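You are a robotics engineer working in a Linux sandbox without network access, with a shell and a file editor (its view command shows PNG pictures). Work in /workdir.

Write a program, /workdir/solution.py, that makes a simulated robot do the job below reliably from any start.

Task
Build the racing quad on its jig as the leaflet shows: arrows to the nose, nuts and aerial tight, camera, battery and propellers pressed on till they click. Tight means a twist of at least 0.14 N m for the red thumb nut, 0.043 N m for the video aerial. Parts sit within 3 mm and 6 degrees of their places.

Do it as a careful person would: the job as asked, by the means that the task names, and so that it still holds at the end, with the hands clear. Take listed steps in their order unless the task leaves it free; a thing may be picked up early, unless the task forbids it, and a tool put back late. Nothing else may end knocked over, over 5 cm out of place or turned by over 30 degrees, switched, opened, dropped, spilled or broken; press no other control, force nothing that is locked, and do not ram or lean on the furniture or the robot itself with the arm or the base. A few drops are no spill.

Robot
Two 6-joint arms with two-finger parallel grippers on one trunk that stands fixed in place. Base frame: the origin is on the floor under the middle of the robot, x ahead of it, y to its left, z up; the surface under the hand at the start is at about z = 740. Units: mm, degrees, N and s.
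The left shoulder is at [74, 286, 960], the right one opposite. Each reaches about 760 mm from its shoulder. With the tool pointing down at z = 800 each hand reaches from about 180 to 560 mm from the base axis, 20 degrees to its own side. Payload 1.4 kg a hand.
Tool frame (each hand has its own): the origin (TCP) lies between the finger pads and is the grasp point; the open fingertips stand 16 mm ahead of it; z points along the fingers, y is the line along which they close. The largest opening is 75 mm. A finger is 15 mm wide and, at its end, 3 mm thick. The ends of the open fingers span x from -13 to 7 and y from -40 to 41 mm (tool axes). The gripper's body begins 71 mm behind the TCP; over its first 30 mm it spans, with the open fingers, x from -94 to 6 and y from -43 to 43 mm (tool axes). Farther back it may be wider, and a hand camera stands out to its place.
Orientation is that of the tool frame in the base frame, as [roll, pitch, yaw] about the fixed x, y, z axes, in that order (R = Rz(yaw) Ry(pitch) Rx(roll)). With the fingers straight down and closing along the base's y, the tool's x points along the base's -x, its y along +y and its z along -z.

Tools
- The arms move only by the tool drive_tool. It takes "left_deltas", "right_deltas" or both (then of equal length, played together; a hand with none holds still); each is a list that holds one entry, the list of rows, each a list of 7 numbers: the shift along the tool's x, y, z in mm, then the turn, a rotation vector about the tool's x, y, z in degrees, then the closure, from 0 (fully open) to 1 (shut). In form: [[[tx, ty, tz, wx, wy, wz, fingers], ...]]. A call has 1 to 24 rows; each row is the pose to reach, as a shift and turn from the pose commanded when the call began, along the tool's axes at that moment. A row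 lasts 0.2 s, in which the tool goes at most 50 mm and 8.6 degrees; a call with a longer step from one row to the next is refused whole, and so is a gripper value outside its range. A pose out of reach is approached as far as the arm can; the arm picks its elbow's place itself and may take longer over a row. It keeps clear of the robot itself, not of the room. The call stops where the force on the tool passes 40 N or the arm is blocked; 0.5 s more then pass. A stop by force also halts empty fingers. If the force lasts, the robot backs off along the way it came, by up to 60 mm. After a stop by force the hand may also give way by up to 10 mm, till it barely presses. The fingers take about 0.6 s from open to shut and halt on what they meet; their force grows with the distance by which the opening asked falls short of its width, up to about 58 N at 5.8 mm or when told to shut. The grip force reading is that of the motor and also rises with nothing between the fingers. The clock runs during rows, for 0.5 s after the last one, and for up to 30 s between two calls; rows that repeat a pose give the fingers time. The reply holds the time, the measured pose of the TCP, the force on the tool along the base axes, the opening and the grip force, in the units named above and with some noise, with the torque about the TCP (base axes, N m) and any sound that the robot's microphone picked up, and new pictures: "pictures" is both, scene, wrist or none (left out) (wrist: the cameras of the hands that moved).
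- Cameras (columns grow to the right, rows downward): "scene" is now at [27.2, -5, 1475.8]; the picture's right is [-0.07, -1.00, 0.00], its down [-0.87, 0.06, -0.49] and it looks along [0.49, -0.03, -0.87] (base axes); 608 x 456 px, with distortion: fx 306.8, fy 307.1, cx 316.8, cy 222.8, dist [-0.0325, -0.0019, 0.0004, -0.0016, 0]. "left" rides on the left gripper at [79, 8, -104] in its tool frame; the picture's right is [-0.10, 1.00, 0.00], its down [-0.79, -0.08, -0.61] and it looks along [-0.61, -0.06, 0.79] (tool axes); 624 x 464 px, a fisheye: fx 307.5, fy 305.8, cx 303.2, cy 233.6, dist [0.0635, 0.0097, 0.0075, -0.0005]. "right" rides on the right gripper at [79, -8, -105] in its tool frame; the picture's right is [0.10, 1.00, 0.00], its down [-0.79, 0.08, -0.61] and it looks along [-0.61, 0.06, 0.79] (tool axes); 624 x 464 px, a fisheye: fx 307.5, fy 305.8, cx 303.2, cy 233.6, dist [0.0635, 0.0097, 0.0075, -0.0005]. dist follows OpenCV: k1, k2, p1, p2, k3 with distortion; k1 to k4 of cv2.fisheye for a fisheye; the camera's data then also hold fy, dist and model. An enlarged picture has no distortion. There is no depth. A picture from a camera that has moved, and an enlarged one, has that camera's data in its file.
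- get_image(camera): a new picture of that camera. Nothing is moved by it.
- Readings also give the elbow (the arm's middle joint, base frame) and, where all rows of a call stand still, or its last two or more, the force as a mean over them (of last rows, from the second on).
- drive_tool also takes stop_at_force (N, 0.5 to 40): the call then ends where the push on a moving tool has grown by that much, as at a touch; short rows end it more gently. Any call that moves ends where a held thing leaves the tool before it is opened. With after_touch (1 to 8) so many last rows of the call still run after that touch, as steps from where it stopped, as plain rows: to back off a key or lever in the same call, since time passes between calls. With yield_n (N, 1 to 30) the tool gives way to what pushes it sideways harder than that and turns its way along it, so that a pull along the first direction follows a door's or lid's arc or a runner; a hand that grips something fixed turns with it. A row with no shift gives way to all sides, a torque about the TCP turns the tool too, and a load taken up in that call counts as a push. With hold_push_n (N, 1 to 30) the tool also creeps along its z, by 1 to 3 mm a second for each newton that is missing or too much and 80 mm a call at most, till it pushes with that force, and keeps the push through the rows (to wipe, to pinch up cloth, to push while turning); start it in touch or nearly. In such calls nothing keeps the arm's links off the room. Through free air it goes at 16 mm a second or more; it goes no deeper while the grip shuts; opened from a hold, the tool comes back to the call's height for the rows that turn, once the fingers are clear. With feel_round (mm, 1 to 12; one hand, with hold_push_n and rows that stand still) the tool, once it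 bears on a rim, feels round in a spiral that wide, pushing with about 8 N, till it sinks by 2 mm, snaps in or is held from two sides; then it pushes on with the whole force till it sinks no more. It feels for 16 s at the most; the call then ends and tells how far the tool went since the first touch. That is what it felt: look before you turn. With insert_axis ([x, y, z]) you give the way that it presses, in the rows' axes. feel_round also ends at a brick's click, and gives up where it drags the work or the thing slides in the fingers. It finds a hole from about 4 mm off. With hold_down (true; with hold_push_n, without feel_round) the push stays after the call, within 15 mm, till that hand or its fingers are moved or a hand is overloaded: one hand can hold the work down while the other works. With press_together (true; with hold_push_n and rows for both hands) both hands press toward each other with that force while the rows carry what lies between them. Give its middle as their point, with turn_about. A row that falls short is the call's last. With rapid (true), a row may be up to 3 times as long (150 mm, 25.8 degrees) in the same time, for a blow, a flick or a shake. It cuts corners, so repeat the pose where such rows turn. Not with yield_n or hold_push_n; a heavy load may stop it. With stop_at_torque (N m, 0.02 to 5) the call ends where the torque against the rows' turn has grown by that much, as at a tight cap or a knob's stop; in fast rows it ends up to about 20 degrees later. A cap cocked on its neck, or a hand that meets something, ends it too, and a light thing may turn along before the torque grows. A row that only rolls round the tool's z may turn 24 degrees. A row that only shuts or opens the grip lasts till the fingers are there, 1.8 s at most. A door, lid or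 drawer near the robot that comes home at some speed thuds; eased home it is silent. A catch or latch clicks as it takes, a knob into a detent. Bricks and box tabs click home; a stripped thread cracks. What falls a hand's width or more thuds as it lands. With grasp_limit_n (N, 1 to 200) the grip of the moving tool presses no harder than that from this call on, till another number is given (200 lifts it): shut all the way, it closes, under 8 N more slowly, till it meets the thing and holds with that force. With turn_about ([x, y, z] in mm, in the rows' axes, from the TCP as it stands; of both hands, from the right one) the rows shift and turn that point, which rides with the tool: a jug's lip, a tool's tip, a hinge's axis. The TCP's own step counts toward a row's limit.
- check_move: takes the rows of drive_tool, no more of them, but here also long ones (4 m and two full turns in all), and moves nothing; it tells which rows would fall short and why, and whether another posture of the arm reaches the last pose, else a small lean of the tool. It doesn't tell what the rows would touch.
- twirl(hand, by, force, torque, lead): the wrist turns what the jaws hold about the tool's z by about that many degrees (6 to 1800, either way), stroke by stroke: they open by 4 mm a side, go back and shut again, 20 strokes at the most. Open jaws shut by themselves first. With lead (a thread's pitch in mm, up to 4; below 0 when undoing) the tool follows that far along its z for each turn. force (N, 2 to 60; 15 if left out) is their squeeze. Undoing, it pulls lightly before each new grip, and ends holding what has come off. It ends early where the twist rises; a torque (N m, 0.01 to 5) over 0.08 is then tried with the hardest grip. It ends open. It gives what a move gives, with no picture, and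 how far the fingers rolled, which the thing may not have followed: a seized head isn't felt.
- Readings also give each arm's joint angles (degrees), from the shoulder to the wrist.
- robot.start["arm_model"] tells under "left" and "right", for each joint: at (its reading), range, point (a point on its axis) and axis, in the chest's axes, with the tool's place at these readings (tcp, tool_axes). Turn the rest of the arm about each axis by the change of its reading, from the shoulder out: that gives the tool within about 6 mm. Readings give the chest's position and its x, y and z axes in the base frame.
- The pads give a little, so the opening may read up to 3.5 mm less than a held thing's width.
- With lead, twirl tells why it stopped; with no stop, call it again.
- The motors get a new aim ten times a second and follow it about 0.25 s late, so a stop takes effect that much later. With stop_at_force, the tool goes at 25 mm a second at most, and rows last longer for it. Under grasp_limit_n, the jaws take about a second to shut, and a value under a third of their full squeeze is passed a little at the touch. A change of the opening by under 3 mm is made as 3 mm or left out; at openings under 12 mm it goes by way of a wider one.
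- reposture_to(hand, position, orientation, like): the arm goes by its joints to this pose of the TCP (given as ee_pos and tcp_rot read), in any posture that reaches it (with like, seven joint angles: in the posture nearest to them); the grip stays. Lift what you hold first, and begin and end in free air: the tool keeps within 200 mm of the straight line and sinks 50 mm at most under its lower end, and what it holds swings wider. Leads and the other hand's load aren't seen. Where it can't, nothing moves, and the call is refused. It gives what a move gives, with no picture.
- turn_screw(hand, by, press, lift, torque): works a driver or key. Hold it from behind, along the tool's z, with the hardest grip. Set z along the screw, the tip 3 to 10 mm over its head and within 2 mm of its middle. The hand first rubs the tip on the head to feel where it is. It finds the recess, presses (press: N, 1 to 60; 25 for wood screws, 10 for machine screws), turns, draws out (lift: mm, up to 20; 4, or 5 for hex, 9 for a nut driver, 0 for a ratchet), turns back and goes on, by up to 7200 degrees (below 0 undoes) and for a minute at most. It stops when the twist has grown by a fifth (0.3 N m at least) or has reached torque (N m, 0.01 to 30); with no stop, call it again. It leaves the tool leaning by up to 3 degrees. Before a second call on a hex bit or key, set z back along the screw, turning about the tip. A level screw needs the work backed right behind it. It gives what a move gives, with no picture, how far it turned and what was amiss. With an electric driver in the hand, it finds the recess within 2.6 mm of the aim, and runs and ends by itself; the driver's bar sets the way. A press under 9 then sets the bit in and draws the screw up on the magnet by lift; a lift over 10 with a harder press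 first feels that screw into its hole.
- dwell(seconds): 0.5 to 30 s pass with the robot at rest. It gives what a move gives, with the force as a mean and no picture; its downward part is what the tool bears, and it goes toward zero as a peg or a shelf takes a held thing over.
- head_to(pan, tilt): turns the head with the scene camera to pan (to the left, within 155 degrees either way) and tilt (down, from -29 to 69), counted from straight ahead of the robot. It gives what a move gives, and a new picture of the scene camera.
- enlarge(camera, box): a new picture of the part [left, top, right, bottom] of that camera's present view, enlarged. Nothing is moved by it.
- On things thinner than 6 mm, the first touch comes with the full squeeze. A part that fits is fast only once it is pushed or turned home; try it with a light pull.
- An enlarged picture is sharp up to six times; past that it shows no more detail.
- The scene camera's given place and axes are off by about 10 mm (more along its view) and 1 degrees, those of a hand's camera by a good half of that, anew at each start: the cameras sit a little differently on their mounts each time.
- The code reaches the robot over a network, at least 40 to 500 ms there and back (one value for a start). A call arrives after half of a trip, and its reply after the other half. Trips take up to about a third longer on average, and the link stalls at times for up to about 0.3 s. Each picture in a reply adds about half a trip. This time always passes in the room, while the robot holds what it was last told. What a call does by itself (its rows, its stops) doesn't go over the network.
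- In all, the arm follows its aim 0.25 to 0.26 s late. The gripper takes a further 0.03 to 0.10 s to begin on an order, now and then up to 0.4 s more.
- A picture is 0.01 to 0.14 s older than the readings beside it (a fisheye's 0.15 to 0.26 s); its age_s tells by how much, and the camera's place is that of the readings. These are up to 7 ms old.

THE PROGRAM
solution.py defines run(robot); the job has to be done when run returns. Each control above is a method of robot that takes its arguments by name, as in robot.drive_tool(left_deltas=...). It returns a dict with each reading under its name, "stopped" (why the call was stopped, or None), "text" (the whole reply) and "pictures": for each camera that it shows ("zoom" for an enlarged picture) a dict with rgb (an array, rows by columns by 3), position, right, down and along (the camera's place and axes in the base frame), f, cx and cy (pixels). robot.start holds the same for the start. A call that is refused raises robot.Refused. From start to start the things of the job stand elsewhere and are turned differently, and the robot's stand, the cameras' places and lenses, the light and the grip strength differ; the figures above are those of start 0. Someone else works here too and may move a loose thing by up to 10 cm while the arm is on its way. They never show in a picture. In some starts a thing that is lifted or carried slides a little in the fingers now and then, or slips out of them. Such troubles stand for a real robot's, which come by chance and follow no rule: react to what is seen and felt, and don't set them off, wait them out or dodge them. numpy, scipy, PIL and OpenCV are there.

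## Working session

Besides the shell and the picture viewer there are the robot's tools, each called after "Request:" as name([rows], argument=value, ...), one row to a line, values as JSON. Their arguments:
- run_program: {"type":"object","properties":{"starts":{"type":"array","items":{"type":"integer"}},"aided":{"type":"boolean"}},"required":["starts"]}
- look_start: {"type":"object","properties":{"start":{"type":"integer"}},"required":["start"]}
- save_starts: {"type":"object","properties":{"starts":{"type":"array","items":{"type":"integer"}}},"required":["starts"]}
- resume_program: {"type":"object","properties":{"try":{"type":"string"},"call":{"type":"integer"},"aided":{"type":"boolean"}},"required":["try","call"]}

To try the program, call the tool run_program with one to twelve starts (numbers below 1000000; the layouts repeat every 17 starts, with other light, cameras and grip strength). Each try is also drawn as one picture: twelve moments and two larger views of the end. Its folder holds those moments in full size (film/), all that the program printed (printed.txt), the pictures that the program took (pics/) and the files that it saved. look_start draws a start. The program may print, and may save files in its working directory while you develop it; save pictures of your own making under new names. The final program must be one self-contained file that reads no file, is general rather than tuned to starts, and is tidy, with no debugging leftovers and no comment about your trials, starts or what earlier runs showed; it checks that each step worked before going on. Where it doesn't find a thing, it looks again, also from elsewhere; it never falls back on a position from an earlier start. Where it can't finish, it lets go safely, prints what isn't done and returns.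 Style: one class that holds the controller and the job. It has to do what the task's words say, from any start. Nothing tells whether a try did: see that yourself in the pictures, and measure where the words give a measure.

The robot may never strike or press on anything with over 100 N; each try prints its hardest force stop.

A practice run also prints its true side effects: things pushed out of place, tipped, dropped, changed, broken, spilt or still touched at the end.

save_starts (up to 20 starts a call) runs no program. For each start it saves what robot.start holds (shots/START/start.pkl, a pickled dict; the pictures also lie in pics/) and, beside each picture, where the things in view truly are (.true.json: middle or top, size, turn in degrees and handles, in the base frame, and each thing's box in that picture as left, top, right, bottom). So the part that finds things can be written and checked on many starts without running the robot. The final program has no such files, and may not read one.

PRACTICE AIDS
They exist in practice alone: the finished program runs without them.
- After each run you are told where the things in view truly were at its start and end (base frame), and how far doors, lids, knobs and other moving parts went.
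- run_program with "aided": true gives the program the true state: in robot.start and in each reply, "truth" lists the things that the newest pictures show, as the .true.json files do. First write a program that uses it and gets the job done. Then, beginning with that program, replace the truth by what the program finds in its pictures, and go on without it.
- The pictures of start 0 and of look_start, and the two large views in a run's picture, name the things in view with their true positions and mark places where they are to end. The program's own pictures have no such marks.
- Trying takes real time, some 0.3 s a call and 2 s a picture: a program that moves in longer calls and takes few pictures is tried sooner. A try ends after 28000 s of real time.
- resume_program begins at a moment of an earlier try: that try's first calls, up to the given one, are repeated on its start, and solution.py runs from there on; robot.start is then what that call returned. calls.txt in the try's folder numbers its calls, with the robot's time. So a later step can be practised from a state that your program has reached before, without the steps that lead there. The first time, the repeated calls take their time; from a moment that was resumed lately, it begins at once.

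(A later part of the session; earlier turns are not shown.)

```bash
cd /workdir; sed -n 1,400p src/h_builder.py
```

```text
# ---------------------------------------------------------------- the controller and the job

OPEN, HOVER = 75.0, 40.0
SQUEEZE = 45.0
BEARING = 10.0  # how far the command lies under what the fingertips bear on
PITCH, TWISTS = 0.75, {"nut": 0.25, "aerial": 0.12}
WRIST_STIFFNESS = 0.13
RESTS = {None: 0.0, "click": 2.0, "thread": 4.5}  # how high over its seat a part rests before it is made fast
HARDSHIP, PATIENCE = 12.0, 12
TRAILING = np.array([0.8, 2.0, 3.8])  # how far the hand stays behind in a descent: outward, sideways and up


class Trouble(Exception):
    """A step didn't work; it can be tried anew."""


class QuadBuilder:
    def __init__(self, robot):
        self.robot = robot
        self.forms, self.grasps, self.steps = make_forms(), make_grasps(), make_steps()
        self.scene, self.walls, self.table, self.jig, self.leaflet = [], [], None, None, None
        self.upset, self.sounds, self.last_seen, self.moves, self.surveys = False, "", None, 0, 0
        self.arms = [self.make_arm(side, robot.start) for side in SIDES]

    @staticmethod
    def make_arm(side, start):
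        """An arm's state; its aim is the reading at which it should come to rest under the present command."""
        read = pose(start[side + "_ee_pos"], turn("xyz", start[side + "_tcp_rot"]))
        lens = {key: value for key, value in start["pictures"][side].items() if key != "rgb"}
        mount = inverse(read) @ camera_pose(lens)
        return Record(side=side, read=read, aim=read, lens=lens, given_mount=mount, mount=mount, opening=OPEN, gap=OPEN,
                      errors=0 * ERROR_SIZES, doubt=np.diag(ERROR_SIZES ** 2), last_look=posture_of(side, read),
                      held=None, grip=None, first_grip=None, width=0.0, parked=False, calibrated=False)

    # ------------------------------------------------------------ moving

    def note(self, reply):
        for arm in self.arms:
            arm.read = pose(reply[arm.side + "_ee_pos"], turn("xyz", reply[arm.side + "_tcp_rot"]))
            arm.gap = reply[arm.side + "_opening"]
        self.sounds += "".join(line for line in reply["text"].splitlines() if line.startswith("heard"))
        return reply

    def drive(self, arm, poses, openings=None, **options):
        """Commands the poses one after the other, a row each; gives the last reply."""
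        openings = np.broadcast_to(arm.opening if openings is None else openings, len(poses))
        arm.parked = False
        for k in range(0, len(poses), 24):
            rows = [[*step_of(inverse(arm.aim) @ T).tolist(), float(np.clip(1 - opening / OPEN, 0, 1))]
                    for T, opening in zip(poses[k:k + 24], openings[k:])]
            reply = self.note(self.robot.drive_tool(**{arm.side + "_deltas": [rows]}, **options))
            arm.aim, arm.opening = (arm.read if reply["stopped"] else poses[k + len(rows) - 1]), openings[k + len(rows) - 1]
            if arm.held and arm.gap < max(arm.width - 6, 1.5):
                self.report_slip(arm)
            if reply["stopped"]:
                break
        return reply

    def report_slip(self, arm):
        """The fingers have closed further: the part has turned in them, or is gone."""
        self.note(self.robot.dwell(seconds=1))
        part, arm.width = arm.held, arm.gap
        if arm.gap < 1.5:
            part.T, arm.held = self.held_pose(arm), None
            self.forget(part)
        raise Trouble(f"the {part.name} slipped in the fingers")

    def drive_freely(self, arm, poses, opening=None):
        stopped = self.drive(arm, poses, opening)["stopped"]
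        if stopped:
            raise Trouble(f"the {arm.side} arm was stopped: {stopped}")

    def follow(self, arm, poses, opening=None, stride=40.0):
        """Goes through the poses in free air."""
        rows = [arm.aim]
        for before, T in zip([arm.aim, *poses], poses):
            if len(line(rows[-1], T, stride)) > 1 and before is not rows[-1]:
                rows += line(rows[-1], before, stride)
                rows[-1] = before
        rows += line(rows[-1], poses[-1], stride)
        self.drive_freely(arm, rows[1:], opening)

    def hand_pose(self, arm):
        return true_tool(arm, arm.read, arm.errors)

    def set_opening(self, arm, opening, **options):
        """Moves the fingers, with the hand at ease where it is."""
        return self.drive(arm, [pose(arm.read[:3, 3], arm.aim[:3, :3])], opening, **options)

    def rise(self, arm, height):
        start = pose(self.hand_pose(arm)[:3, 3], true_tool(arm, arm.aim, arm.errors)[:3, :3])
        way = [within_reach(arm, T) if k > 0 else T for k, T in enumerate(line(start, raised(start, height + TRAILING[2]), 10))]
        self.follow(arm, list(command_for(arm, np.array(way))), stride=11)

    @staticmethod
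    def around(arm, T, offsets):
        """The commands for T with these offsets: outward from the shoulder, towards the other arm and up."""
        out = unit((T[:3, 3] - shoulder_of(arm.side)) * (1, 1, 0))
        axes = np.array([out, SIDES[arm.side] * np.cross(out, UP), UP])
        return list(command_for(arm, np.array([shifted(T, offset @ axes) for offset in np.array(offsets)])))

    def descend(self, arm, T, height, beyond=0.0):
        """Brings the hand down to T, or beyond it, at a steady pace and after a small swing.
        In this way the joints' friction and play always act alike, and the path can be repeated."""
        heights = np.r_[np.linspace(height, 0, int(height / 3.2) + 1), -np.linspace(0, beyond, int(beyond / 2.5) + 1)[1:]]
        sides = np.interp(heights, [0, height - 12, height], [0, 1, 7])
        path = [(6, 8, height + 3), (-4, 8, height + 6), *np.c_[0 * sides, sides, heights]]
        rows = self.around(arm, T, path - TRAILING)
        lead = line(arm.aim, raised(arm.aim, max(0, rows[0][2, 3] - arm.aim[2, 3])), 16)
        self.drive_freely(arm, lead[:-1] + line(lead[-1], rows[0], 25) + rows[1:])
        return arm.read[:3, 3] - command_for(arm, T)[:3, 3]

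    def hover(self, arm, T, height=24):
        """Descends to T in free air, and takes up by how much the hand misses it."""
        miss = self.descend(arm, T, height)
        arm.aim = shifted(arm.aim, miss)

    def travel(self, arm, T, opening=None):
        """Takes the hand, with what it holds, through the air to T."""
        load = carry(arm.grip, arm.held.form.edges[::5, :3]) if arm.held else []
        space = map_space([thing for thing in self.scene if thing is not arm.held], self.walls)
        way = way_between(space, arm, true_tool(arm, arm.aim, arm.errors), T, opening or arm.gap, load)
        if way is None:
            raise Trouble("no free way was found")
        self.follow(arm, list(links_of(arm.side, way)[0]), opening, 25 if arm.held else 40)

    def park(self, arm):
        if arm.parked:
            return
        goal = park_posture(arm.side)
        if self.scene:
            self.travel(arm, true_tool(arm, links_of(arm.side, goal)[0], arm.errors))
        else:
            self.follow(arm, list(links_of(arm.side, np.linspace(posture_of(arm.side, arm.aim), goal, 40))[0]))
        arm.parked = True

    def take_turn(self, arm):
        """Clears the bench for this arm."""
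        for other in self.arms:
            if other is not arm:
                self.park(other)

    # ------------------------------------------------------------ looking with the head

    def enlarged(self, camera, low, high):
        return self.robot.enlarge(camera=camera, box=[int(v) for v in (*low, *high)])["pictures"]["zoom"]

    def view_table(self, pan, tilt):
        """A sharp view of the whole table from the head, with the table's tone and outline in it."""
        for arm in self.arms:
            self.park(arm)
        lens = self.robot.head_to(pan=pan, tilt=tilt)["pictures"]["scene"]
        size = np.array(lens["rgb"].shape[1::-1])
        wide = make_view(self.enlarged("scene", (0, 0), size))
        table = table_tone(wide)
        outline = outline_of(table_patch(wide, table))
        uv = (outline - wide.centre) / wide.f * lens["f"] + (lens["cx"], lens["cy"])
        low, high, tile = np.maximum(uv.min(0) - 4, 0), np.minimum(uv.max(0) + 4, size), lens["f"] * np.array([0.495, 0.371])
        columns, rows = [np.linspace(a, b - t, int((b - a) / (t - 3)) + 1) for a, b, t in zip(low, high, tile)]
        view = make_view(stitch([self.enlarged("scene", (x, y), (x, y) + tile) for y in rows for x in columns]))
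        view.table, view.outline = table, pixels(view, on_plane(wide, outline, TABLE_Z))
        label_colours(view, table, on_plane(view, view.outline, TABLE_Z))
        return view

    def find_fixtures(self, view):
        """Finds the jig, the stands and the walls; from then on, all places count from the jig."""
        scene = []
        for name in WOODEN:
            take_stock(view, self.forms, scene, [name], [])
            if not scene or scene[-1].name != name:
                raise Trouble(f"the {name} was not found")
            view.spread = spread_of(7, 12, 1, 1)
            fit([view], scene, scene, 8)
            view.spread = None
        best_twin(view, scene[0], scene)
        for thing in scene:
            settle(thing, thing.T, level_spread(thing.T, 2.5, 0.15, 0.15, 2.5))
        self.scene, self.jig, self.table = scene, scene[0], on_plane(view, view.outline, TABLE_Z)
        self.last_seen = self.jig.T[:3, 3]
        settle(self.jig, flat(*self.jig.T[:2, 3], TABLE_Z, yaw_of(self.jig.T)), None)
        self.leaflet = find_leaflet(view, table_patch(view, view.table), self.forms["leaflet"])
        self.walls = [(middle, normal, np.inf) for middle, normal in long_edges(self.table) if 0.3 < normal[0] < 0.9]
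        self.walls.append((self.leaflet.T[:3, 3], self.leaflet.T[:3, :3] @ turn("y", LEAFLET_LEAN)[:, 0], 210))

    def recognise(self, view):
        """Lays the view on what is known, and forgets the loose parts that are no longer where they were."""
        view.spread = spread_of(7, 12, 1, 1)
        if not find_bearings(view, self.scene, 60):
            raise Trouble("the head's camera did not find its bearings")
        view.spread = None
        self.scene = [thing for thing in self.scene
                      if not thing.loose or thing.sought < 15 or thing.score > 0.5 or (thing.score > SEEN and rate(view, thing) > 0.8)]
        for thing in self.scene:
            take_pixels(view, thing)
            thing.T = thing.prior

    def survey(self):
        """Looks the table over with the head's camera, each time a little differently, and finds the loose parts."""
        view = self.view_table(4 * np.sin(2 * self.surveys), 58)
        self.surveys += 1
        if self.jig:
            self.recognise(view)
        else:
            self.find_fixtures(view)
        self.find_parts(view, KINDS)

    def find_parts(self, view, names):
        """Adds the parts of these kinds that the view shows and the scene lacks.  They may stand in the rack or on a free seat."""
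        view.labels[cv2.dilate(inside(view, carry(self.leaflet.T, self.leaflet.form.edges[:, :3])), np.ones((3, 25))) > 0] = TAKEN
        step = next(step for step in self.steps if any(seat.part is None for seat in step))
        hints = [("sleeve", rack.T @ pose((x, 0, 6))) for rack in self.scene if rack.name == "rack" for x in (-55, 0, 55)]
        hints += [(seat.name, raised(self.place_of(seat), RESTS[seat.fastening])) for seat in step if seat.part is None and self.moves]
        known = len(self.scene)
        take_stock(view, self.forms, self.scene, names, hints)
        for thing in self.scene[known:]:
            best_twin(view, thing, self.scene)
            settle(thing, thing.T, level_spread(thing.T, 3, *((2.5, 2.5) if thing.leaning else (0.15, 0.15)), 2.5))
            thing.loose = True

    # ------------------------------------------------------------ looking with a hand

    def zoom(self, arm, points):
        """A view from the hand's camera that takes in these points."""
        local = carry(inverse(true_camera(arm, arm.read, arm.errors)), points)
        angles = np.arctan2(norm(local[:, :2]), local[:, 2])[:, None]
        centre = np.array([arm.lens["cx"], arm.lens["cy"]])
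        uv = (centre + arm.lens["f"] * angles * (1 + 0.06 * angles ** 2) * unit(local[:, :2])).clip((70, 0), (550, 460))
        half = np.clip((uv.max(0) - uv.min(0)).max() / 2 + 15, 100, 225)
        middle = np.clip((uv.max(0) + uv.min(0)) / 2, half, (620 - half, 460 - half))
        picture = self.enlarged(arm.side, middle - half, middle + half)
        arm.read = camera_pose(picture) @ inverse(arm.given_mount)
        view = make_view(picture, *expect_camera(arm, arm.read))
        view.riders = [(body("hand", hand_shape(arm.gap), None), inverse(arm.mount))]
        return view

    def find_fingers(self, arm):
        """Measures where the hand's camera sits, from the fingers in its picture."""
        hand = body("hand", hand_shape(arm.gap), self.hand_pose(arm))
        view = self.zoom(arm, carry(hand.T, hand.form.edges[:, :3]))
        hand.T, view.riders, tried = view.T @ inverse(arm.mount), [], []
        for depth in (0, -5, 5, -10, 10):
            view.T = view.prior @ pose((0, 0, depth))
            view.spread = spread_of(5, 8, 0.6, 0.6)
            lock_on(view, [hand], [], 39)
            fit([view], [hand], [], 14)
            tried.append((hand.score, inverse(hand.T) @ view.T))
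        score, mount = max(tried, key=lambda trial: trial[0])
        if score < 0.5:
            raise Trouble(f"the {arm.side} fingers were not made out")
        arm.mount = mount

    def look(self, arm, points, target=None):
        """Fits the camera, the things in view and the part in the hand to a new picture around the points."""
        view = self.zoom(arm, points)
        others = [thing for thing in self.scene if thing is not arm.held]
        for thing in others:
            thing.T, thing.score, thing.sought = thing.prior, 0.0, 0
        if arm.held:
            self.fit_held(arm, view, others)
        things = [thing for thing in others if in_frame(view, pixels(view, carry(thing.T, thing.form.edges[::20, :3]))).any()]
        distance = norm(np.mean(points, 0) - view.T[:3, 3])
        doubt = np.sqrt(np.trace(view.spread[:3, :3]) + np.radians(distance) ** 2 * np.trace(view.spread[3:, 3:]))
        view.placed = find_bearings(view, things, int(np.clip((1.5 * doubt + 3) * view.f / distance, 16, 120)))
        if not view.placed:
            return view
        learn_errors(arm, view)
        if target and target.score < 0.55:
            found = seek(view, target, others, target.spread + level_spread(target.T, 3, 0.3, 0.3, 3), 10)
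            if found.score > target.score + 0.04:
                target.T, target.score, target.doubt = found.T, found.score, found.doubt
        for thing in things:
            if thing.loose and thing.score > (SEEN if thing is target else 0.55):
                settle(thing, thing.T, thing.doubt + level_spread(thing.T, 0.6, 0.1, 0.1, 0.6))
            elif thing.score < SEEN or thing.loose:
                thing.T = thing.prior
        return view

    def fit_held(self, arm, view, others):
        """Measures how the part sits in the fingers, where it may have slid."""
        part, hand = arm.held, view.T @ inverse(arm.mount)
        settle(part, hand @ arm.first_grip, None)
        found = seek(view, part, others, spread_within(arm.first_grip, (0.7, 0.3, 0.7, 0.7, 1.5, 0.7)), 1)
        slid = seek(view, part, others, spread_within(arm.first_grip, (2.5, 0.4, 2.5, 1, 6, 1)), 3 if found.score > 0.6 else 12)
        if slid.score > max(found.score + 0.06, SEEN):
            found, arm.first_grip = slid, inverse(hand) @ slid.T
        part.T, part.score, part.sought, arm.grip = found.T, found.score, found.sought, inverse(hand) @ found.T
        view.riders.append((part, inverse(arm.mount) @ arm.grip))

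    def calibrate(self, arm):
        """Learns the arm's errors from some looks at the jig."""
        self.park(arm)
        self.find_fingers(arm)
        self.take_turn(arm)
        middle = self.jig.T[:3, 3]
        out = unit((middle - shoulder_of(arm.side)) * (1, 1, 0))
        bearing = np.degrees(np.arctan2(out[1], out[0]))
        for height, roll in (170, 0), (130, 45 * SIDES[arm.side]):
            place = middle + height * UP - max(30, norm((middle - shoulder_of(arm.side))[:2]) - 440) * out
            self.travel(arm, pose(place, turn("z", bearing + roll) @ DOWN @ turn("y", -10)))
            if not self.look(arm, carry(self.jig.T, 1.3 * self.jig.form.corners)).placed:
                raise Trouble(f"the {arm.side} hand's camera did not make out the jig")
        arm.calibrated = True

    def spot(self, arm, point, names):
        """Seeks parts of these kinds in a wide picture around a point."""
        view = self.look(arm, point + 110 * np.c_[CORNERS, np.zeros(4)])
        view.spread = None
        label_colours(view, table_tone(view), self.table)
        for thing in self.scene + [rider for rider, _ in view.riders]:
            take_pixels(view, thing)
        self.find_parts(view, names)

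    def search(self, seats):
        """Goes over the table with the hands' cameras till the parts for these seats are found."""
        low, high = self.table.min(0), self.table.max(0)
        grid = [np.array([x, y, TABLE_Z]) for x in (low[0] + 120, low[0] + 290) for y in np.arange(low[1] + 100, high[1], 180)]
        grid.sort(key=lambda point: norm(point - self.last_seen))
        for point, rolls in [(self.last_seen, (0, 70, -70)), (self.jig.T[:3, 3], (70, -70))] + [(point, (0,)) for point in grid]:
            for roll in rolls:
                arm, tool = vantage(map_space(self.scene, self.walls), self.arms, point, roll)
                if arm and on_table(self.table, point, -30):
                    self.take_turn(arm)
                    self.travel(arm, tool, OPEN)
                    self.spot(arm, point, self.lacking(seats))
                    if not self.lacking(seats):
                        return
        raise Trouble(f"a {self.lacking(seats)[0]} was not found")

    # ------------------------------------------------------------ taking a part and laying it down

    @staticmethod
    def surroundings(T, form, margin):
        """Points around a part, for a picture to take in."""
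        return (carry(T, form.corners)[:, None] + margin * np.c_[CORNERS, np.zeros(4)]).reshape(-1, 3)

    def forget(self, part):
        self.scene, self.last_seen = [thing for thing in self.scene if thing is not part], part.T[:3, 3]

    def approach(self, arm, part, tool, opening):
        """Brings the hand over a pose at the part, and makes sure of the part from there."""
        self.take_turn(arm)
        self.travel(arm, raised(tool, HOVER + 20), opening)
        self.hover(arm, raised(tool, HOVER))
        view = self.look(arm, self.surroundings(part.T, part.form, 45), part)
        if part.score < SEEN:
            self.forget(part)
            self.spot(arm, self.last_seen, [part.name])
            raise Trouble(f"the {part.name} is not where it was")
        if best_twin(view, part, self.scene):
            raise Trouble(f"the {part.name} lies another way round")

    def take(self, move):
        """Closes the fingers on the part as planned."""
        arm, part, grasp = move.arm, move.part, move.grasp
        relative, planned = inverse(part.T) @ move.start @ grasp.T, carry(part.T, part.form.middle)
        self.approach(arm, part, part.T @ relative, move.opening)
        if norm(carry(part.T, part.form.middle) - planned) > 15 or tilt_of(part.T @ relative @ inverse(move.start @ grasp.T)) > 8:
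            raise Trouble(f"the {part.name} has moved")
        for _ in range(4):
            trailed = self.descend(arm, part.T @ relative, HOVER)
            arm.aim = shifted(arm.aim, np.clip(trailed, -2, 2))
            self.look(arm, self.surroundings(part.T, part.form, 10), part)
            miss = inverse(part.T @ relative) @ self.hand_pose(arm)
            if part.score < SEEN or norm(miss[:3, 3] * (1, 0.7, 1)) < 1.6:
                break
        if part.score < SEEN or norm(miss[:3, 3]) > 3.5:
            raise Trouble(f"the fingers did not get round the {part.name}")
        self.set_opening(arm, 0, grasp_limit_n=SQUEEZE)
        miss = inverse(part.T @ relative) @ self.hand_pose(arm)
        if not (arm.gap > 2 if grasp.rough else -4.5 < arm.gap - grasp.width < 2):
            self.set_opening(arm, move.opening)
            self.forget(part)
            raise Trouble(f"the {part.name} was not grasped")
        arm.held, arm.width = part, arm.gap
        arm.grip = arm.first_grip = pose_of(step_of(inverse(miss)) * (1, 0, 1, 0, 1, 0)) @ inverse(grasp.T)

    def lift(self, arm):
        """Raises the hand till what it holds is clear of the pins and studs."""
        place = self.held_pose(arm)[:3, 3] if arm.held else self.hand_pose(arm)[:3, 3]
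        self.rise(arm, max(HOVER, TABLE_Z + 90 - place[2]) if self.over_jig(place) else HOVER)

    def over_jig(self, point):
        return self.jig and np.abs(carry(inverse(self.jig.T), point)[:2]).max() < 100

    def drag(self, move):
        """Draws the part over the table with the fingertips on its top."""
        arm, part = move.arm, move.part
        middle = carry(part.T, part.form.middle)
        self.approach(arm, part, move.tool, 0)
        tool = shifted(move.tool, carry(part.T, part.form.middle) - middle)
        self.descend(arm, tool, HOVER, BEARING)
        tool = raised(tool, -BEARING - TRAILING[2])
        self.forget(part)
        self.drive_freely(arm, list(command_for(arm, np.array(line(tool, shifted(tool, move.shift + 8 * unit(move.shift)), 6)))))
        self.lift(arm)

    def held_pose(self, arm):
        return self.hand_pose(arm) @ arm.grip
```

```bash
cd /workdir; sed -n 401,740p src/h_builder.py
```

```text
    def line_up(self, arm, goal, height, margin=12):
        """Holds the part that high over its goal, which is a function as it follows the looks."""
        part = arm.held
        self.travel(arm, raised(goal() @ inverse(arm.grip), height + 25))
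        for _ in range(4):
            self.hover(arm, raised(goal() @ inverse(arm.grip), height))
            view = self.look(arm, np.vstack([self.surroundings(raised(goal(), h), part.form, margin) for h in (height, 0)]))
            miss = step_of(inverse(raised(goal(), height)) @ self.held_pose(arm))
            if norm(miss[:3]) < 3 and norm(miss[3:]) < 2:
                return view.placed and part.score > 0.15
        return False

    def check_room(self, arm, goal):
        """Makes sure that the hand can take the part to its goal, as the part now sits in the fingers."""
        space, tool = map_space([thing for thing in self.scene if thing is not arm.held], self.walls), goal @ inverse(arm.grip)
        if hand_room(space, raised(tool, 1.5)[None], arm.gap).min() < -1 or joint_room(posture_for(arm, tool)) < 0:
            raise Trouble(f"the {arm.held.name} has slid too far in the fingers")

    def let_go(self, arm, opening):
        arm.held = None
        self.set_opening(arm, opening)

    def lay_down(self, move):
        """Puts the part on the table."""
        arm, part = move.arm, move.part
        if move.grasp.rough:
            self.travel(arm, raised(move.goal @ inverse(arm.grip), 30))
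        elif self.line_up(arm, lambda: move.goal, 12, 150):
            self.check_room(arm, move.goal)
        self.descend(arm, raised(move.goal @ inverse(arm.grip), -1), 24)
        place = shifted(move.goal, (self.held_pose(arm) - move.goal)[:3, 3] * (1, 1, 0))
        self.let_go(arm, move.release)
        settle(part, place, level_spread(place, 2, 0.15, 0.15, 3))
        if move.grasp.rough or part.score < SEEN:
            self.forget(part)
        self.lift(arm)

    # ------------------------------------------------------------ seating a part

    def miss_of(self, arm, goal):
        """Looks where the held part is, from its goal."""
        if not self.look(arm, self.surroundings(self.held_pose(arm), arm.held.form, 15)).placed:
            raise Trouble("the hand's camera did not find its bearings")
        return (self.held_pose(arm) - goal())[:3, 3]

    def get_on(self, arm, goal, seat):
        """Lowers the part till it gets onto its guides, and gives its height then.
        The pictures may mislead by a bias, most of it along the line of sight; each miss rules some biases out."""
        if not self.line_up(arm, goal, seat.entry + 7):
            raise Trouble(f"the {seat.name} could not be lined up")
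        sight = unit((self.held_pose(arm) - true_camera(arm, arm.read, arm.errors))[:3, 3])
        draws = np.random.default_rng(self.moves).normal(size=(600, 4))
        biases = 0.6 * draws[:, :3] + 1.6 * draws[:, 3:] * sight
        odds, heights, allowance = np.ones(len(biases)), [], np.zeros(3)
        lead = -0.3 * seat.lean * goal()[:3, 0]
        for _ in range(12):
            self.check_room(arm, goal())
            trailed = self.descend(arm, shifted(goal(), lead + allowance + (seat.entry + 1) * UP) @ inverse(arm.grip), 24, beyond=11)
            miss = self.miss_of(arm, goal) - lead
            if miss[2] < seat.entry - 3 and norm(miss[:2]) < 3.5:
                return miss[2]
            heights.append(miss[2] - seat.entry)
            odds *= np.where(norm((miss - biases)[:, :2]) < 0.9, 0.15, 1)
            weights = odds * (0.2 + np.exp(-0.5 * (np.median(heights) - biases[:, 2]) ** 2))
            likeliest = biases[np.argmax((norm(biases[:, None, :2] - biases[:, :2]) < 0.9) @ weights)]
            allowance = (likeliest - trailed.clip(-3, 3)) * (1, 1, 0)
        raise Trouble(f"the {seat.name} did not go on")

    def push_home(self, arm, goal, seat, height):
        """Wiggles the part down its guides, and gives the height at which it comes to rest."""
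        for depth in (7, 11, 15):
            heights = np.linspace(max(height - 9, 2 - depth), -depth, max(6, int(height / 3)))
            sways = np.linspace(4, 2, len(heights)) * 1j ** np.arange(len(heights))
            tool = goal() @ inverse(arm.grip)
            rows = self.around(arm, shifted(tool, seat.lean * goal()[:3, 0]), np.c_[sways.real, sways.imag, heights])
            self.drive_freely(arm, line(arm.aim, rows[0], 25) + rows[1:] + self.around(arm, tool, [(0, 0, -depth)]))
            height = self.miss_of(arm, goal)[2]
            if height < RESTS[seat.fastening] + 1.5:
                break
        return height

    def put(self, move):
        """Puts the held part on its seat and makes it fast."""
        arm, part, seat = move.arm, move.part, move.seat
        base, height = self.base_of(seat), self.height_on(seat, part)
        relative = inverse(base.T) @ move.goal

        def goal():
            return base.T @ relative

        self.sounds = ""
        if not np.isfinite(height):
            self.lift(arm)
            height = self.get_on(arm, goal, seat)
        height = self.push_home(arm, goal, seat, height)
        settle(part, raised(goal(), height), spread_of(0.3, 1, 0.3, 1))
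        try:
            if seat.fastening == "click":
                self.click(arm, part)
            elif seat.fastening == "thread":
                self.screw(move, goal(), height)
        finally:
            self.let_go(arm, move.release)
        settle(part, goal() if seat.fastening else part.prior, part.spread)
        self.rise(arm, 35)
        self.check_seated(arm, part, goal, seat)

    def check_seated(self, arm, part, goal, seat):
        """Takes the seat as filled if the part is fast there, or is seen to lie home."""
        view = self.look(arm, self.surroundings(goal(), part.form, 25))
        found = seek(view, body(part.name, part.form, goal()), [thing for thing in self.scene if thing is not part], spread_of(0.3, 2.5, 1.5, 1), 4)
        miss = step_of(inverse(goal()) @ found.T)
        if not seat.fastening and (found.score < SEEN or miss[2] > 2.5 or norm(miss[3:]) > 4):
            settle(part, found.T, found.spread)
            raise Trouble(f"the {part.name} is not home")
        settle(part, found.T if found.score > 0.45 else goal(), spread_of(0.3, 0.3, 0.3, 1))
        part.loose, seat.part = False, part

    def swing(self, arm, goal, hold, start, end, stride):
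        """The commands that turn the hand's hold on a part about the goal's axis, from one angle to another."""
        angles = np.linspace(start, end, int(abs(end - start) / stride) + 2)
        return list(command_for(arm, np.array([goal @ flat(0, 0, 0, angle) @ hold for angle in angles])))

    def stroke(self, arm, goal, hold, start, end, **options):
        """Turns the part clockwise; tells if that was stopped, and else how many degrees the hand stays behind."""
        rows = self.swing(arm, raised(goal, -2), hold, start, end, 8.1)
        stopped = self.drive(arm, line(arm.aim, rows[0], 40) + rows[1:] + rows[-1:], **options)["stopped"]
        return stopped, step_of(arm.read @ inverse(arm.aim))[5]

    def grip_anew(self, arm, goal, grasp, angle):
        """Lets go of a part on its thread, turns back above it and takes it again."""
        self.set_opening(arm, grasp.width + 10)
        rows = self.swing(arm, raised(goal, 26), grasp.T, angle, 0, 17)
        self.drive(arm, [raised(arm.aim, 14), rows[0], *rows], rapid=True)
        for _ in range(4):
            trailed = self.descend(arm, goal @ grasp.T, 24)
            arm.aim = shifted(arm.aim, np.clip(trailed, -2.5, 2.5))
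            if norm(trailed) < 2.5:
                break
        self.set_opening(arm, 0, grasp_limit_n=SQUEEZE)

    def screw(self, move, goal, height):
        """Turns the part down its thread, stroke by stroke, till it is tight."""
        arm, part, grasp = move.arm, move.part, move.grasp
        hold, angle, turned, careful, free_lags = inverse(arm.grip), 0.0, 0.0, False, []
        arm.held = None
        while turned < 9 * 360:
            place = raised(goal, max(0.0, height - PITCH * turned / 360))
            if angle < 6 - move.stroke or arm.gap < grasp.width - 5:
                self.grip_anew(arm, place, grasp, angle)
                hold, angle = grasp.T, 0.0
            end = max(angle - 8 if careful else -180, -move.stroke)
            stopped, lag = self.stroke(arm, place, hold, angle, end, **({} if careful else {"stop_at_torque": 0.4 * TWISTS[part.name]}))
            if stopped:
                end = yaw_of(inverse(goal) @ self.hand_pose(arm) @ inverse(hold))
            elif turned < 720:
                free_lags.append(lag)
            twist = 0 if stopped else WRIST_STIFFNESS * (lag - np.median(free_lags or 1))
            if twist > TWISTS[part.name]:
                return
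            angle, turned, careful = end, turned + angle - end, stopped or twist > 0.3 * TWISTS[part.name]
        raise Trouble(f"the {part.name} did not get tight")

    def press(self, arm, force):
        """Pushes straight down till the force is reached, and eases off again."""
        start = arm.aim
        if not self.drive(arm, [raised(start, -5 * k) for k in range(1, 25)], stop_at_force=force)["stopped"]:
            self.follow(arm, [start])

    def click(self, arm, part):
        for force in (20, 27, 34):
            if "snap" not in self.sounds:
                self.press(arm, force)
        if "snap" not in self.sounds:
            raise Trouble(f"the {part.name} did not click")

    # ------------------------------------------------------------ planning

    def base_of(self, seat):
        return seat.base.part if seat.base else self.jig

    def place_of(self, seat):
        return self.base_of(seat).T @ seat.T

    def height_on(self, seat, part):
        """How high the part sits on the seat's guides; infinite if it isn't on them."""
        misses = [step_of(inverse(self.place_of(seat)) @ T) for T in alike_poses(part.name, part.T) if part.name == seat.name]
        return min([miss[2] for miss in misses if norm(miss[:2]) < 3 and miss[2] < seat.entry - 2 and norm(miss[3:]) < 15], default=np.inf)

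    def lacking(self, seats):
        """The kinds of which fewer parts are known than these seats need."""
        names = [seat.name for seat in seats]
        return [name for name in dict.fromkeys(names) if sum(part.loose and part.name == name for part in self.scene) < names.count(name)]

    def plan(self, seats):
        """The next move towards filling one of the seats.  Parts that lie on the jig come first."""
        places = [self.place_of(seat) for seat in seats]
        space = map_space(self.scene + [body(s.name, self.forms[s.name], T) for s, T in zip(seats, places)], self.walls)
        goals = [rate_site(space, self.arms, self.grasps[s.name], alike_poses(s.name, T), s.entry + 38, s.fastening == "thread")
                 for s, T in zip(seats, places)]
        parts = [part for part in self.scene if part.loose and part.name in [seat.name for seat in seats]]
        parts = [part for part in parts if self.over_jig(part.T[:3, 3])] or parts
        for part, (seat, goal) in product(parts, zip(seats, goals)):
            move = first_move(self.arms, self.grasps[seat.name], goal, goal)
            if np.isfinite(move.cost + self.height_on(seat, part)):
                move.part, move.seat, move.start = part, seat, raised(move.goal, self.height_on(seat, part))
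                return move
        space = map_space(self.scene, self.walls)
        starts = [rate_site(space, self.arms, self.grasps[part.name], alike_poses(part.name, part.T)) for part in parts]
        best = Record(cost=np.inf, hardship=np.inf)
        for by_stops in (False, True):
            for part, start in zip(parts, starts):
                if by_stops and (best.cost < REGRASP_COST + 6 or not np.isfinite(start.costs).any()):
                    continue
                stops = self.stops_for(part) if by_stops else ()
                for seat, goal, place in zip(seats, goals, places):
                    if seat.name == part.name:
                        move = first_move(self.arms, self.grasps[part.name], start, goal, stops)
                        move.part, move.seat = part, seat
                        move.cost += (max(T[0, 3] for T in places) - place[0, 3]) / 25
                        best = min(best, move, key=lambda m: m.cost)
        if best.hardship > HARDSHIP:
            best = min([best] + [self.plan_rough(space, part) for part in parts], key=lambda m: m.hardship)
        if not np.isfinite(best.cost):
            raise Trouble(f"no way was found to move the {parts[0].name}")
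        return best

    def plan_rough(self, space, part):
        """A way to get the part out of an awkward place."""
        others = map_space([thing for thing in self.scene if thing is not part], self.walls)
        move = best_drag(space, others, self.table, self.arms, self.grasps[part.name], part)
        if move.hardship > 2 * HARDSHIP:
            move = min(move, best_pinch(space, others, self.table, self.arms, part), key=lambda m: m.hardship)
        return move

    def stops_for(self, part):
        """Rated places on the table where the part can be laid down and grasped anew."""
        space = map_space([thing for thing in self.scene if thing is not part], self.walls)
        attitudes = [(0, 0)] + (KINDS[part.name].attitudes[:3] if tilt_of(part.T) > 40 else [])
        return [rate_site(space, self.arms, self.grasps[part.name], alike_poses(part.name, T))
                for T in free_places(space, self.table, part.name, part.form, attitudes)]

    # ------------------------------------------------------------ the job

    def do_move(self, seats):
        move = self.plan(seats)
        if move.grasp is None:
            return self.drag(move)
        try:
            self.take(move)
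            if move.final:
                self.put(move)
            else:
                self.lift(move.arm)
                self.lay_down(move)
        except Trouble:
            move.grasp.cost += 2
            raise

    def set_aside(self, arm):
        """Lays whatever the hand holds on a free spot of the table."""
        space = map_space([thing for thing in self.scene if thing is not arm.held], self.walls)
        grasp = Record(T=inverse(arm.grip), width=arm.gap + 1, rough=True)
        move = best_release(space, self.table, arm, arm.held, self.held_pose(arm), grasp)
        if not np.isfinite(move.cost):
            raise Trouble(f"no place was found to lay the {arm.held.name} down")
        self.lay_down(move)

    def clear_hands(self):
        for arm in self.arms:
            if not arm.parked and arm.read[2, 3] < TABLE_Z + 150:
                self.lift(arm)
            if arm.held:
                self.set_aside(arm)

    def prepare(self, seats):
        """Gets the hands empty and the parts for these seats found."""
        if self.upset:
            self.clear_hands()
        if self.upset or self.lacking(seats):
            self.survey()
        for arm in self.arms:
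            if not arm.calibrated:
                self.calibrate(arm)
        if self.lacking(seats):
            self.search(seats)
        self.upset = False

    def do_step(self, step):
        """Fills the step's seats, and tries anew after a trouble while the patience lasts."""
        trouble = Trouble("it took too many moves")
        for _ in range(PATIENCE + 4 * len(step)):
            seats = [seat for seat in step if seat.part is None]
            if not seats:
                return
            try:
                self.prepare(seats)
                self.moves += 1
                self.do_move(seats)
            except (Trouble, self.robot.Refused) as error:
                trouble, self.upset = error, True
        if any(seat.part is None for seat in step):
            raise Trouble(trouble)

    def withdraw(self):
        """Empties the hands and takes them out of the way."""
        for _ in range(3):
            try:
                self.clear_hands()
                for arm in self.arms:
                    self.park(arm)
                return
            except (Trouble, self.robot.Refused):
                continue
        for arm in self.arms:
            if arm.held:
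                self.press(arm, 8)
                self.let_go(arm, OPEN)
                self.lift(arm)

    def run(self):
        try:
            for step in self.steps:
                self.do_step(step)
            print("The quad is built.")
        except Trouble as trouble:
            print(f"Stopped: {trouble}. Not done:", ", ".join(seat.name for step in self.steps for seat in step if seat.part is None))
        self.withdraw()


def run(robot):
    QuadBuilder(robot).run()
```

```bash
cd /workdir; cat src/e_arm.py src/g_steps.py; cat src/c_parts.py
```

```text
# ---------------------------------------------------------------- an arm's joints and their errors
# A posture is (bearing, shoulder, elbow, wrist, side lean, roll); these functions take stacks of them too.

SIDES = {"left": 1, "right": -1}
UPPER_ARM, FOREARM, FOREARM_KINK = 264.0, np.hypot(245, 60), np.arctan2(60, 245)
WRIST_IN_TOOL = np.array([-44.0, 0, -166.3])
LOWEST = np.array([-120, -40, 27, -84, -75, -114.0])
HIGHEST = np.array([120, 100, 155, 84, 75, 114.0])
JOINT_STIFFNESS = np.radians([80, 80, 80, 10, 10, 10.0])  # N m for each degree
DOWN = np.diag([-1.0, 1, -1])


def shoulder_of(side):
    return np.array([60.0, 300.0 * SIDES[side], 960.0])


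def level_axes(bearing):
    """The level directions away from the shoulder and across that."""
    out = np.stack([np.cos(bearing), np.sin(bearing), 0 * bearing], -1)
    return out, np.cross(UP, out)


def links_of(side, posture):
    """The tool's pose, and the middles of some balls that cover the elbow, the forearm and the wrist."""
    bearing, shoulder, elbow, wrist, lean, roll = np.radians(np.moveaxis(posture, -1, 0))[..., None]
    out, across = level_axes(bearing[..., 0])
    elbow_at = shoulder_of(side) + 20 * out + UPPER_ARM * (np.sin(shoulder) * out + np.cos(shoulder) * UP)
    slope = shoulder + elbow - FOREARM_KINK
    wrist_at = elbow_at + FOREARM * (np.sin(slope) * out + np.cos(slope) * UP)
    pitch = np.pi - shoulder - elbow - wrist
    down, ahead = np.sin(pitch) * out - np.cos(pitch) * UP, np.cos(pitch) * out + np.sin(pitch) * UP
    beside = np.cos(lean) * across - np.sin(lean) * down
    T = np.zeros((*bearing.shape[:-1], 4, 4))
    T[..., :3, :3] = np.stack([-np.cos(roll) * ahead - np.sin(roll) * beside, np.cos(roll) * beside - np.sin(roll) * ahead,
                               np.cos(lean) * down + np.sin(lean) * across], -1)
    T[..., :3, 3], T[..., 3, 3] = wrist_at + 74 * down - T[..., :3, :3] @ WRIST_IN_TOOL, 1
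    return T, np.stack([elbow_at, (elbow_at + wrist_at) / 2, wrist_at, wrist_at + 74 * down + 50 * ahead], -2)


def give_of(side, posture, force):
    """By how many degrees each joint stays behind its command while the tool presses with this force."""
    levers = (links_of(side, posture + 0.01 * np.eye(6))[0] - links_of(side, posture)[0])[:, :3, 3] / np.radians(0.01)
    return levers @ force / 1000 / JOINT_STIFFNESS


def posture_of(side, T):
    """The posture with the tool at T; out of reach, the elbow comes out straight."""
    R = T[..., :3, :3]
    point = T[..., :3, 3] + R @ WRIST_IN_TOOL - shoulder_of(side)
    bearing = np.arctan2(point[..., 1], point[..., 0])
    out, across = level_axes(bearing)
    pitch = np.arctan2(dot(R[..., 2], out), -R[..., 2, 2])
    ahead = out * np.cos(pitch)[..., None] + UP * np.sin(pitch)[..., None]
    far, high = norm(point[..., :2]) - 20 - 74 * np.sin(pitch), point[..., 2] + 74 * np.cos(pitch)
    bend = np.arccos(np.clip((far ** 2 + high ** 2 - UPPER_ARM ** 2 - FOREARM ** 2) / (2 * UPPER_ARM * FOREARM), -1, 1))
    shoulder = np.arctan2(far, high) - np.arctan2(FOREARM * np.sin(bend), UPPER_ARM + FOREARM * np.cos(bend))
    elbow = bend + FOREARM_KINK
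    return np.degrees(np.stack([bearing, shoulder, elbow, np.pi - pitch - shoulder - elbow,
                                np.arcsin(np.clip(dot(R[..., 2], across), -1, 1)),
                                np.arctan2(-dot(R[..., 1], ahead), -dot(R[..., 0], ahead))], -1))


# The errors of an arm's readings, with their likely sizes: where the arm stands, the joints' zeros,
# their sag under the arm's weight, their play near the last look, and the hand's seat on the wrist.
STAND, ZEROS, SAG, PLAY, SEAT = (slice(6 * k, 6 * k + 6) for k in range(5))
ERROR_SIZES = np.array([8, 8, 4, 0.3, 0.3, 1, 1.5, 1.5, 1.5, 1.5, 1.5, 1.5, 0.2, 1, 1, 1, 1, 0.3,
                        0.2, 0.15, 0.15, 0.2, 0.25, 0.3, 0.5, 0.5, 0.5, 0.4, 0.4, 0.3])


def likeness_of_postures(a, b):
    return 0.85 * np.exp(-norm(a - b) / 40)


def joint_errors(arm, errors, posture):
    bearing, shoulder, elbow, wrist, lean, roll = np.radians(np.moveaxis(posture, -1, 0))
    forearm = np.sin(shoulder + elbow - FOREARM_KINK)
    loads = np.stack([bearing, np.sin(shoulder) + 0.6 * forearm - 1, forearm - 1, np.sin(shoulder + elbow + wrist),
                      np.sin(lean), np.sin(roll)], -1)
    near = np.minimum(likeness_of_postures(posture, arm.last_look) / 0.85, 1)[..., None]
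    return errors[ZEROS] + errors[SAG] * loads + errors[PLAY] * near


def stand_error(arm, errors):
    return pose(shoulder_of(arm.side)) @ pose_of(errors[STAND]) @ pose(-shoulder_of(arm.side))


def true_tool(arm, read, errors):
    posture = posture_of(arm.side, read)
    return stand_error(arm, errors) @ links_of(arm.side, posture + joint_errors(arm, errors, posture))[0] @ pose_of(errors[SEAT])


def true_camera(arm, read, errors):
    return true_tool(arm, read, errors) @ arm.mount


def posture_for(arm, T):
    """The posture to command so that the tool truly gets to T."""
    posture = posture_of(arm.side, inverse(stand_error(arm, arm.errors)) @ T @ inverse(pose_of(arm.errors[SEAT])))
    return posture - joint_errors(arm, arm.errors, posture - joint_errors(arm, arm.errors, posture))


def command_for(arm, T):
    return links_of(arm.side, posture_for(arm, T))[0]


def expect_camera(arm, read):
    """Carries what is known of the errors over to a new look; gives the camera's likely pose and spread."""
    posture = posture_of(arm.side, read)
    kept = np.ones(len(ERROR_SIZES))
    kept[PLAY] = likeness_of_postures(posture, arm.last_look)
    arm.errors, arm.last_look = arm.errors * kept, posture
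    arm.doubt = arm.doubt * np.outer(kept, kept) + np.diag((1 - kept ** 2) * ERROR_SIZES ** 2)
    T = true_camera(arm, read, arm.errors)
    nudged = arm.errors + 0.01 * np.eye(len(ERROR_SIZES))
    arm.effects = np.array([step_of(inverse(T) @ true_camera(arm, read, e)) for e in nudged]).T / 0.01
    return T, arm.effects @ arm.doubt @ arm.effects.T + spread_of(0.05, 0.05, 0.02, 0.02)


def learn_errors(arm, view):
    """Takes the fitted pose of the camera into the arm's errors."""
    gain = arm.doubt @ arm.effects.T @ np.linalg.inv(view.spread)
    arm.errors = arm.errors + gain @ step_of(inverse(view.prior) @ view.T)
    arm.doubt = arm.doubt - gain @ (view.spread - view.doubt) @ gain.T


# ---------------------------------------------------------------- the leaflet's steps
# A seat names a part, the seat whose part carries it (none for the jig), its pose on that part, how far
# above that pose it meets its guides, how it is made fast, and how far along x the hand
# leans to slide it down a wall.  The seats of a step are filled in any order.

def seat_for(name, base, x, y, z, yaw, guide_top, fastening=None, lean=0.0):
    return Record(name=name, base=base, T=flat(x, y, z, yaw), entry=guide_top - z, fastening=fastening, lean=lean, part=None)


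def make_steps():
    plate = seat_for("bottom plate", None, 0, 0, 22, 0, 30.4)
    arms = [seat_for("green arm" if i == j else "purple arm", plate, STACK * i, STACK * j, 2.5, np.degrees(np.arctan2(j, i)), 43.1)
            for i, j in CORNERS]
    top = seat_for("top plate", plate, 0, 0, 44.5, 0, 56.8)
    return [[plate], arms,
            *[[seat_for(f"{colour} board", plate, 0, 0, 7.5 + 12 * k, 0, 43.1)] for k, colour in enumerate(("red", "blue", "yellow"))],
            [seat_for("camera", plate, 77.1, 0, 2.5, 0, 16.2, "click", -5.0)],
            [seat_for("sleeve", plate, STUD * i, 0, 2.5, 0, 56.8) for i in (-1, 1)], [top],
            [seat_for("nut", plate, STUD * i, 0, 46.5, 0, 56.8, "thread") for i in (-1, 1)],
            [seat_for("aerial", plate, SOCKET, 0, 14.5, 0, 23.6, "thread")],
            [seat_for(arm.name.replace("arm", "propeller"), arm, MOTOR, 0, 20, 0, 30, "click") for arm in arms]
            + [seat_for("battery", top, 0, 0, 2, 0, 11, "click")]]

# ---------------------------------------------------------------- the kit
# Each part's frame has its origin on its underside, z up, and x towards the nose (an arm's: towards its motor).

TABLE_BLUE, WOOD, GREY, BLACK = (130, 168, 198), (182, 170, 136), (104, 111, 123), (28, 30, 33)
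ORANGE, RED, BLUE, YELLOW = (190, 96, 40), (150, 30, 30), (30, 72, 155), (170, 138, 30)
GREEN, PURPLE, TEAL, BRASS = (48, 127, 58), (86, 45, 148), (26, 125, 132), (180, 128, 30)
WHITE, SILVER, STEEL, DARK_STEEL = (195, 202, 207), (225, 228, 235), (172, 180, 192), (75, 80, 88)
SLATE, PIN = (88, 112, 142), (48, 51, 56)
CORNERS = ((1, 1), (-1, 1), (-1, -1), (1, -1))
STACK, STUD, SOCKET, MOTOR = 15.25, 52.0, -78.0, 83.1
LEAFLET_LEAN = 20


def jig_shape():
    return shape([
        box(-95, 95, -95, 95, 0, 6, WOOD, 0.5),
        box(-86, 86, -14, 14, 6, 22, GREY, 0.5),
        *[disc(74 * i, 74 * j, 11, 6, 24.5, GREY, 0.3) for i, j in CORNERS],
        *[lathed(38 * i, 8, [(2, 22), (2, 25.9), (0.9, 30.4)], GREY) for i in (-1, 1)],
        *arrow(8, 25, 42, -70, 4.4, 12.3, 6, ORANGE)])


def bottom_plate_shape():
    wing = [(34, 18), (31.8, 27.8), (30.2, 30.4), (27.5, 31)]
    wing += [(-x, y) for x, y in wing[::-1]]
    c0, c1, cw, ch, wall = 64.6, 89.6, 12.8, 16.2, 2.9
    x0, x1, x2, x3, e0, e1 = -88, -70, 75, 91, 12, 14
    return shape([
        slab([(x0, -e0), (x1, -19), (x2, -19), (x3, -e1), (x3, e1), (x2, 19), (x1, 19), (x0, e0)], 0, 2.5, BLACK),
        slab(wing + [(-x, -y) for x, y in wing], 0, 2.5, BLACK),
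        *[lathed(STACK * i, STACK * j, [(1.5, 2.5), (1.5, 38.5), (0.65, 43.1)], PIN) for i, j in CORNERS],
        *[lathed(25.5 * i, 25.5 * j, [(2, 2.5), (2, 7.9), (0.8, 11.6)], PIN) for i, j in CORNERS],
        *[disc(STUD * i, 0, 2.5, 2.5, 44.5, PIN) for i in (-1, 1)],
        *[lathed(STUD * i, 0, [(2.5, 44.5), (2.5, 55.3), (1.5, 56.8)], STEEL) for i in (-1, 1)],
        box(SOCKET - 8, SOCKET + 8, -9, 9, 2.5, 14.5, (135, 137, 138), 1.2),
        lathed(SOCKET, 0, [(3, 14.5), (3, 22.1), (2, 23.6)], BRASS),
        box(c0, c1, cw - wall, cw, 2.5, ch, ORANGE, 0.3), box(c0, c1, -cw, wall - cw, 2.5, ch, ORANGE, 0.3),
        box(c0, c0 + wall, wall - cw, cw - wall, 2.5, ch, ORANGE, 0.3),
        box(c1 - wall, c1, wall - cw, cw - wall, 2.5, 8.3, ORANGE, 0.3)],
        [(38 * i, 8, 2.4, 0, 2.5) for i in (-1, 1)])


def arm_shape(colour):
    return shape([
        box(-7, MOTOR - 10, -7, 7, 0, 5, colour, 0.3),
        disc(MOTOR, 0, 13.7, 0, 5, colour, 0.3),
        disc(MOTOR, 0, 11, 5, 8.5, DARK_STEEL),
        disc(MOTOR, 0, 12.5, 8.5, 10.6, STEEL), disc(MOTOR, 0, 12.5, 10.6, 16, colour),
        lathed(MOTOR, 0, [(12.5, 16), (12.5, 19.1), (11.9, 20)], STEEL),
        lathed(MOTOR, 0, [(2.4, 20), (2.4, 27.4), (1, 30)], (140, 144, 150)),
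        box(19, 26, -4, 4, 5, 6.4, BLACK, 0.3),
        box(26, MOTOR - 10, -2.3, 2.3, 5, 6.8, BLACK, 0.6)],
        [(0, 0, 1.7, 0, 5), (14.45, 0, 2.2, 0, 5)])


def board_shape(colour, ink):
    h, z0, z1, top = 18.2, 2.5, 4.1, 11.5
    return shape([
        slab(rounded(h, h, 3), z0, z1, colour),
        box(-10.6, 10.6, -10.2, 10.2, z1, top, colour, 0.5),
        *[disc(STACK * i, STACK * j, 3.55, 0, 12, BLACK, 0.3) for i, j in CORNERS],
        box(-17.2, -12.3, -6, 6, z1, 6.8, WHITE, 0.3), box(12.3, 17.2, -6, 6, z1, 6.8, BLACK, 0.3),
        *arrow(-8.6, 0, 8.7, 0, 2.3, 6.3, top, ink)],
        [(STACK * i, STACK * j, 1.9, 0, 12) for i, j in CORNERS])


def top_plate_shape():
    return shape([
        slab(rounded(63, 19, 8), 0, 2, BLACK),
        *[box(-22, 22, *sorted((16 * i, 19 * i)), 2, 11, ORANGE, 0.5) for i in (-1, 1)],
        *[box(*sorted((30.5 * i, 33.5 * i)), -9, 9, 2, 7, ORANGE, 0.5) for i in (-1, 1)]],
        [(STUD * i, 0, 3, 0, 2) for i in (-1, 1)])


def sleeve_shape():
    return shape([disc(0, 0, 6, 0, 42, SILVER, 0.5)], [(0, 0, 2.7, 0, 42)])


def nut_shape():
    return shape([disc(0, 0, 7.1, 0, 4.1, BLACK), disc(0, 0, 9.7, 4.1, 14, RED, 0.3)], [(0, 0, 2.8, 0, 14)])


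def aerial_shape():
    z0, z1 = 11.5, 50.7
    return shape([disc(0, 0, 6, 0, z0, BRASS, 0.5), disc(0, 0, 2.7, z0, z1, BLACK),
                  lathed(0, 0, [(8.9, z1), (8.9, 66.6), (7.1, 68.6)], TEAL)])


def camera_shape():
    lens = moved(disc(0, 0, 5.9, 9.6, 18.2, BLACK, 0.5), pose((0, 0, 18.1), turn("y", 90)))
    return shape([box(-9.6, 9.6, -9.6, 9.6, 0, 26.3, WHITE, 1.2), lens])


def battery_shape():
    l, w, z = 29.9, 15.5, 26
    return shape([box(-l, l, -w, w, 0, z, SLATE, 1.8), box(1.5 - l, l - 1.5, -10.9, -6.4, z - 0.3, z + 0.05, WHITE)])


def propeller_shape(colour, twist):
    stations = [(6, 3.2, 2.6), (14.9, 5.9, 2.9), (25.5, 6.9, 2.6),
                (39.4, 5.6, 1.6), (51.1, 1.3, 0.3)]
    blade = faceted([(x, w * i, 4.7 + h * i * twist + k) for x, w, h in stations for i in (-1, 1) for k in (-0.2, 0.2)], colour)
    return shape([disc(0, 0, 7, 0, 10, colour, 0.4), blade, moved(blade, flat(0, 0, 0, 180))], [(0, 0, 2.5, 0, 10)])


def tray_shape():
    return shape([box(-70, 70, -75, 75, 0, 4, WOOD, 0.5), *[box(x - 3.4, x + 3.4, -70, 70, 4, 14, WOOD, 0.5) for x in (-46.6, 46.6)]])


def rack_shape():
    return shape([box(-75, 75, -16, 16, 0, 6, WOOD, 0.5)])


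def leaflet_shape():
    return shape([moved(box(0, 3, -205, 205, 0, 285, WHITE), pose(rotation=turn("y", LEAFLET_LEAN)))])


def make_forms():
    return {"jig": jig_shape(), "bottom plate": bottom_plate_shape(), "top plate": top_plate_shape(),
            "green arm": arm_shape(GREEN), "purple arm": arm_shape(PURPLE),
            "red board": board_shape(RED, WHITE), "blue board": board_shape(BLUE, WHITE),
            "yellow board": board_shape(YELLOW, BLACK), "sleeve": sleeve_shape(), "nut": nut_shape(),
            "aerial": aerial_shape(), "camera": camera_shape(), "battery": battery_shape(),
            "green propeller": propeller_shape(GREEN, 1), "purple propeller": propeller_shape(PURPLE, -1),
            "tray": tray_shape(), "rack": rack_shape(), "leaflet": leaflet_shape()}
```

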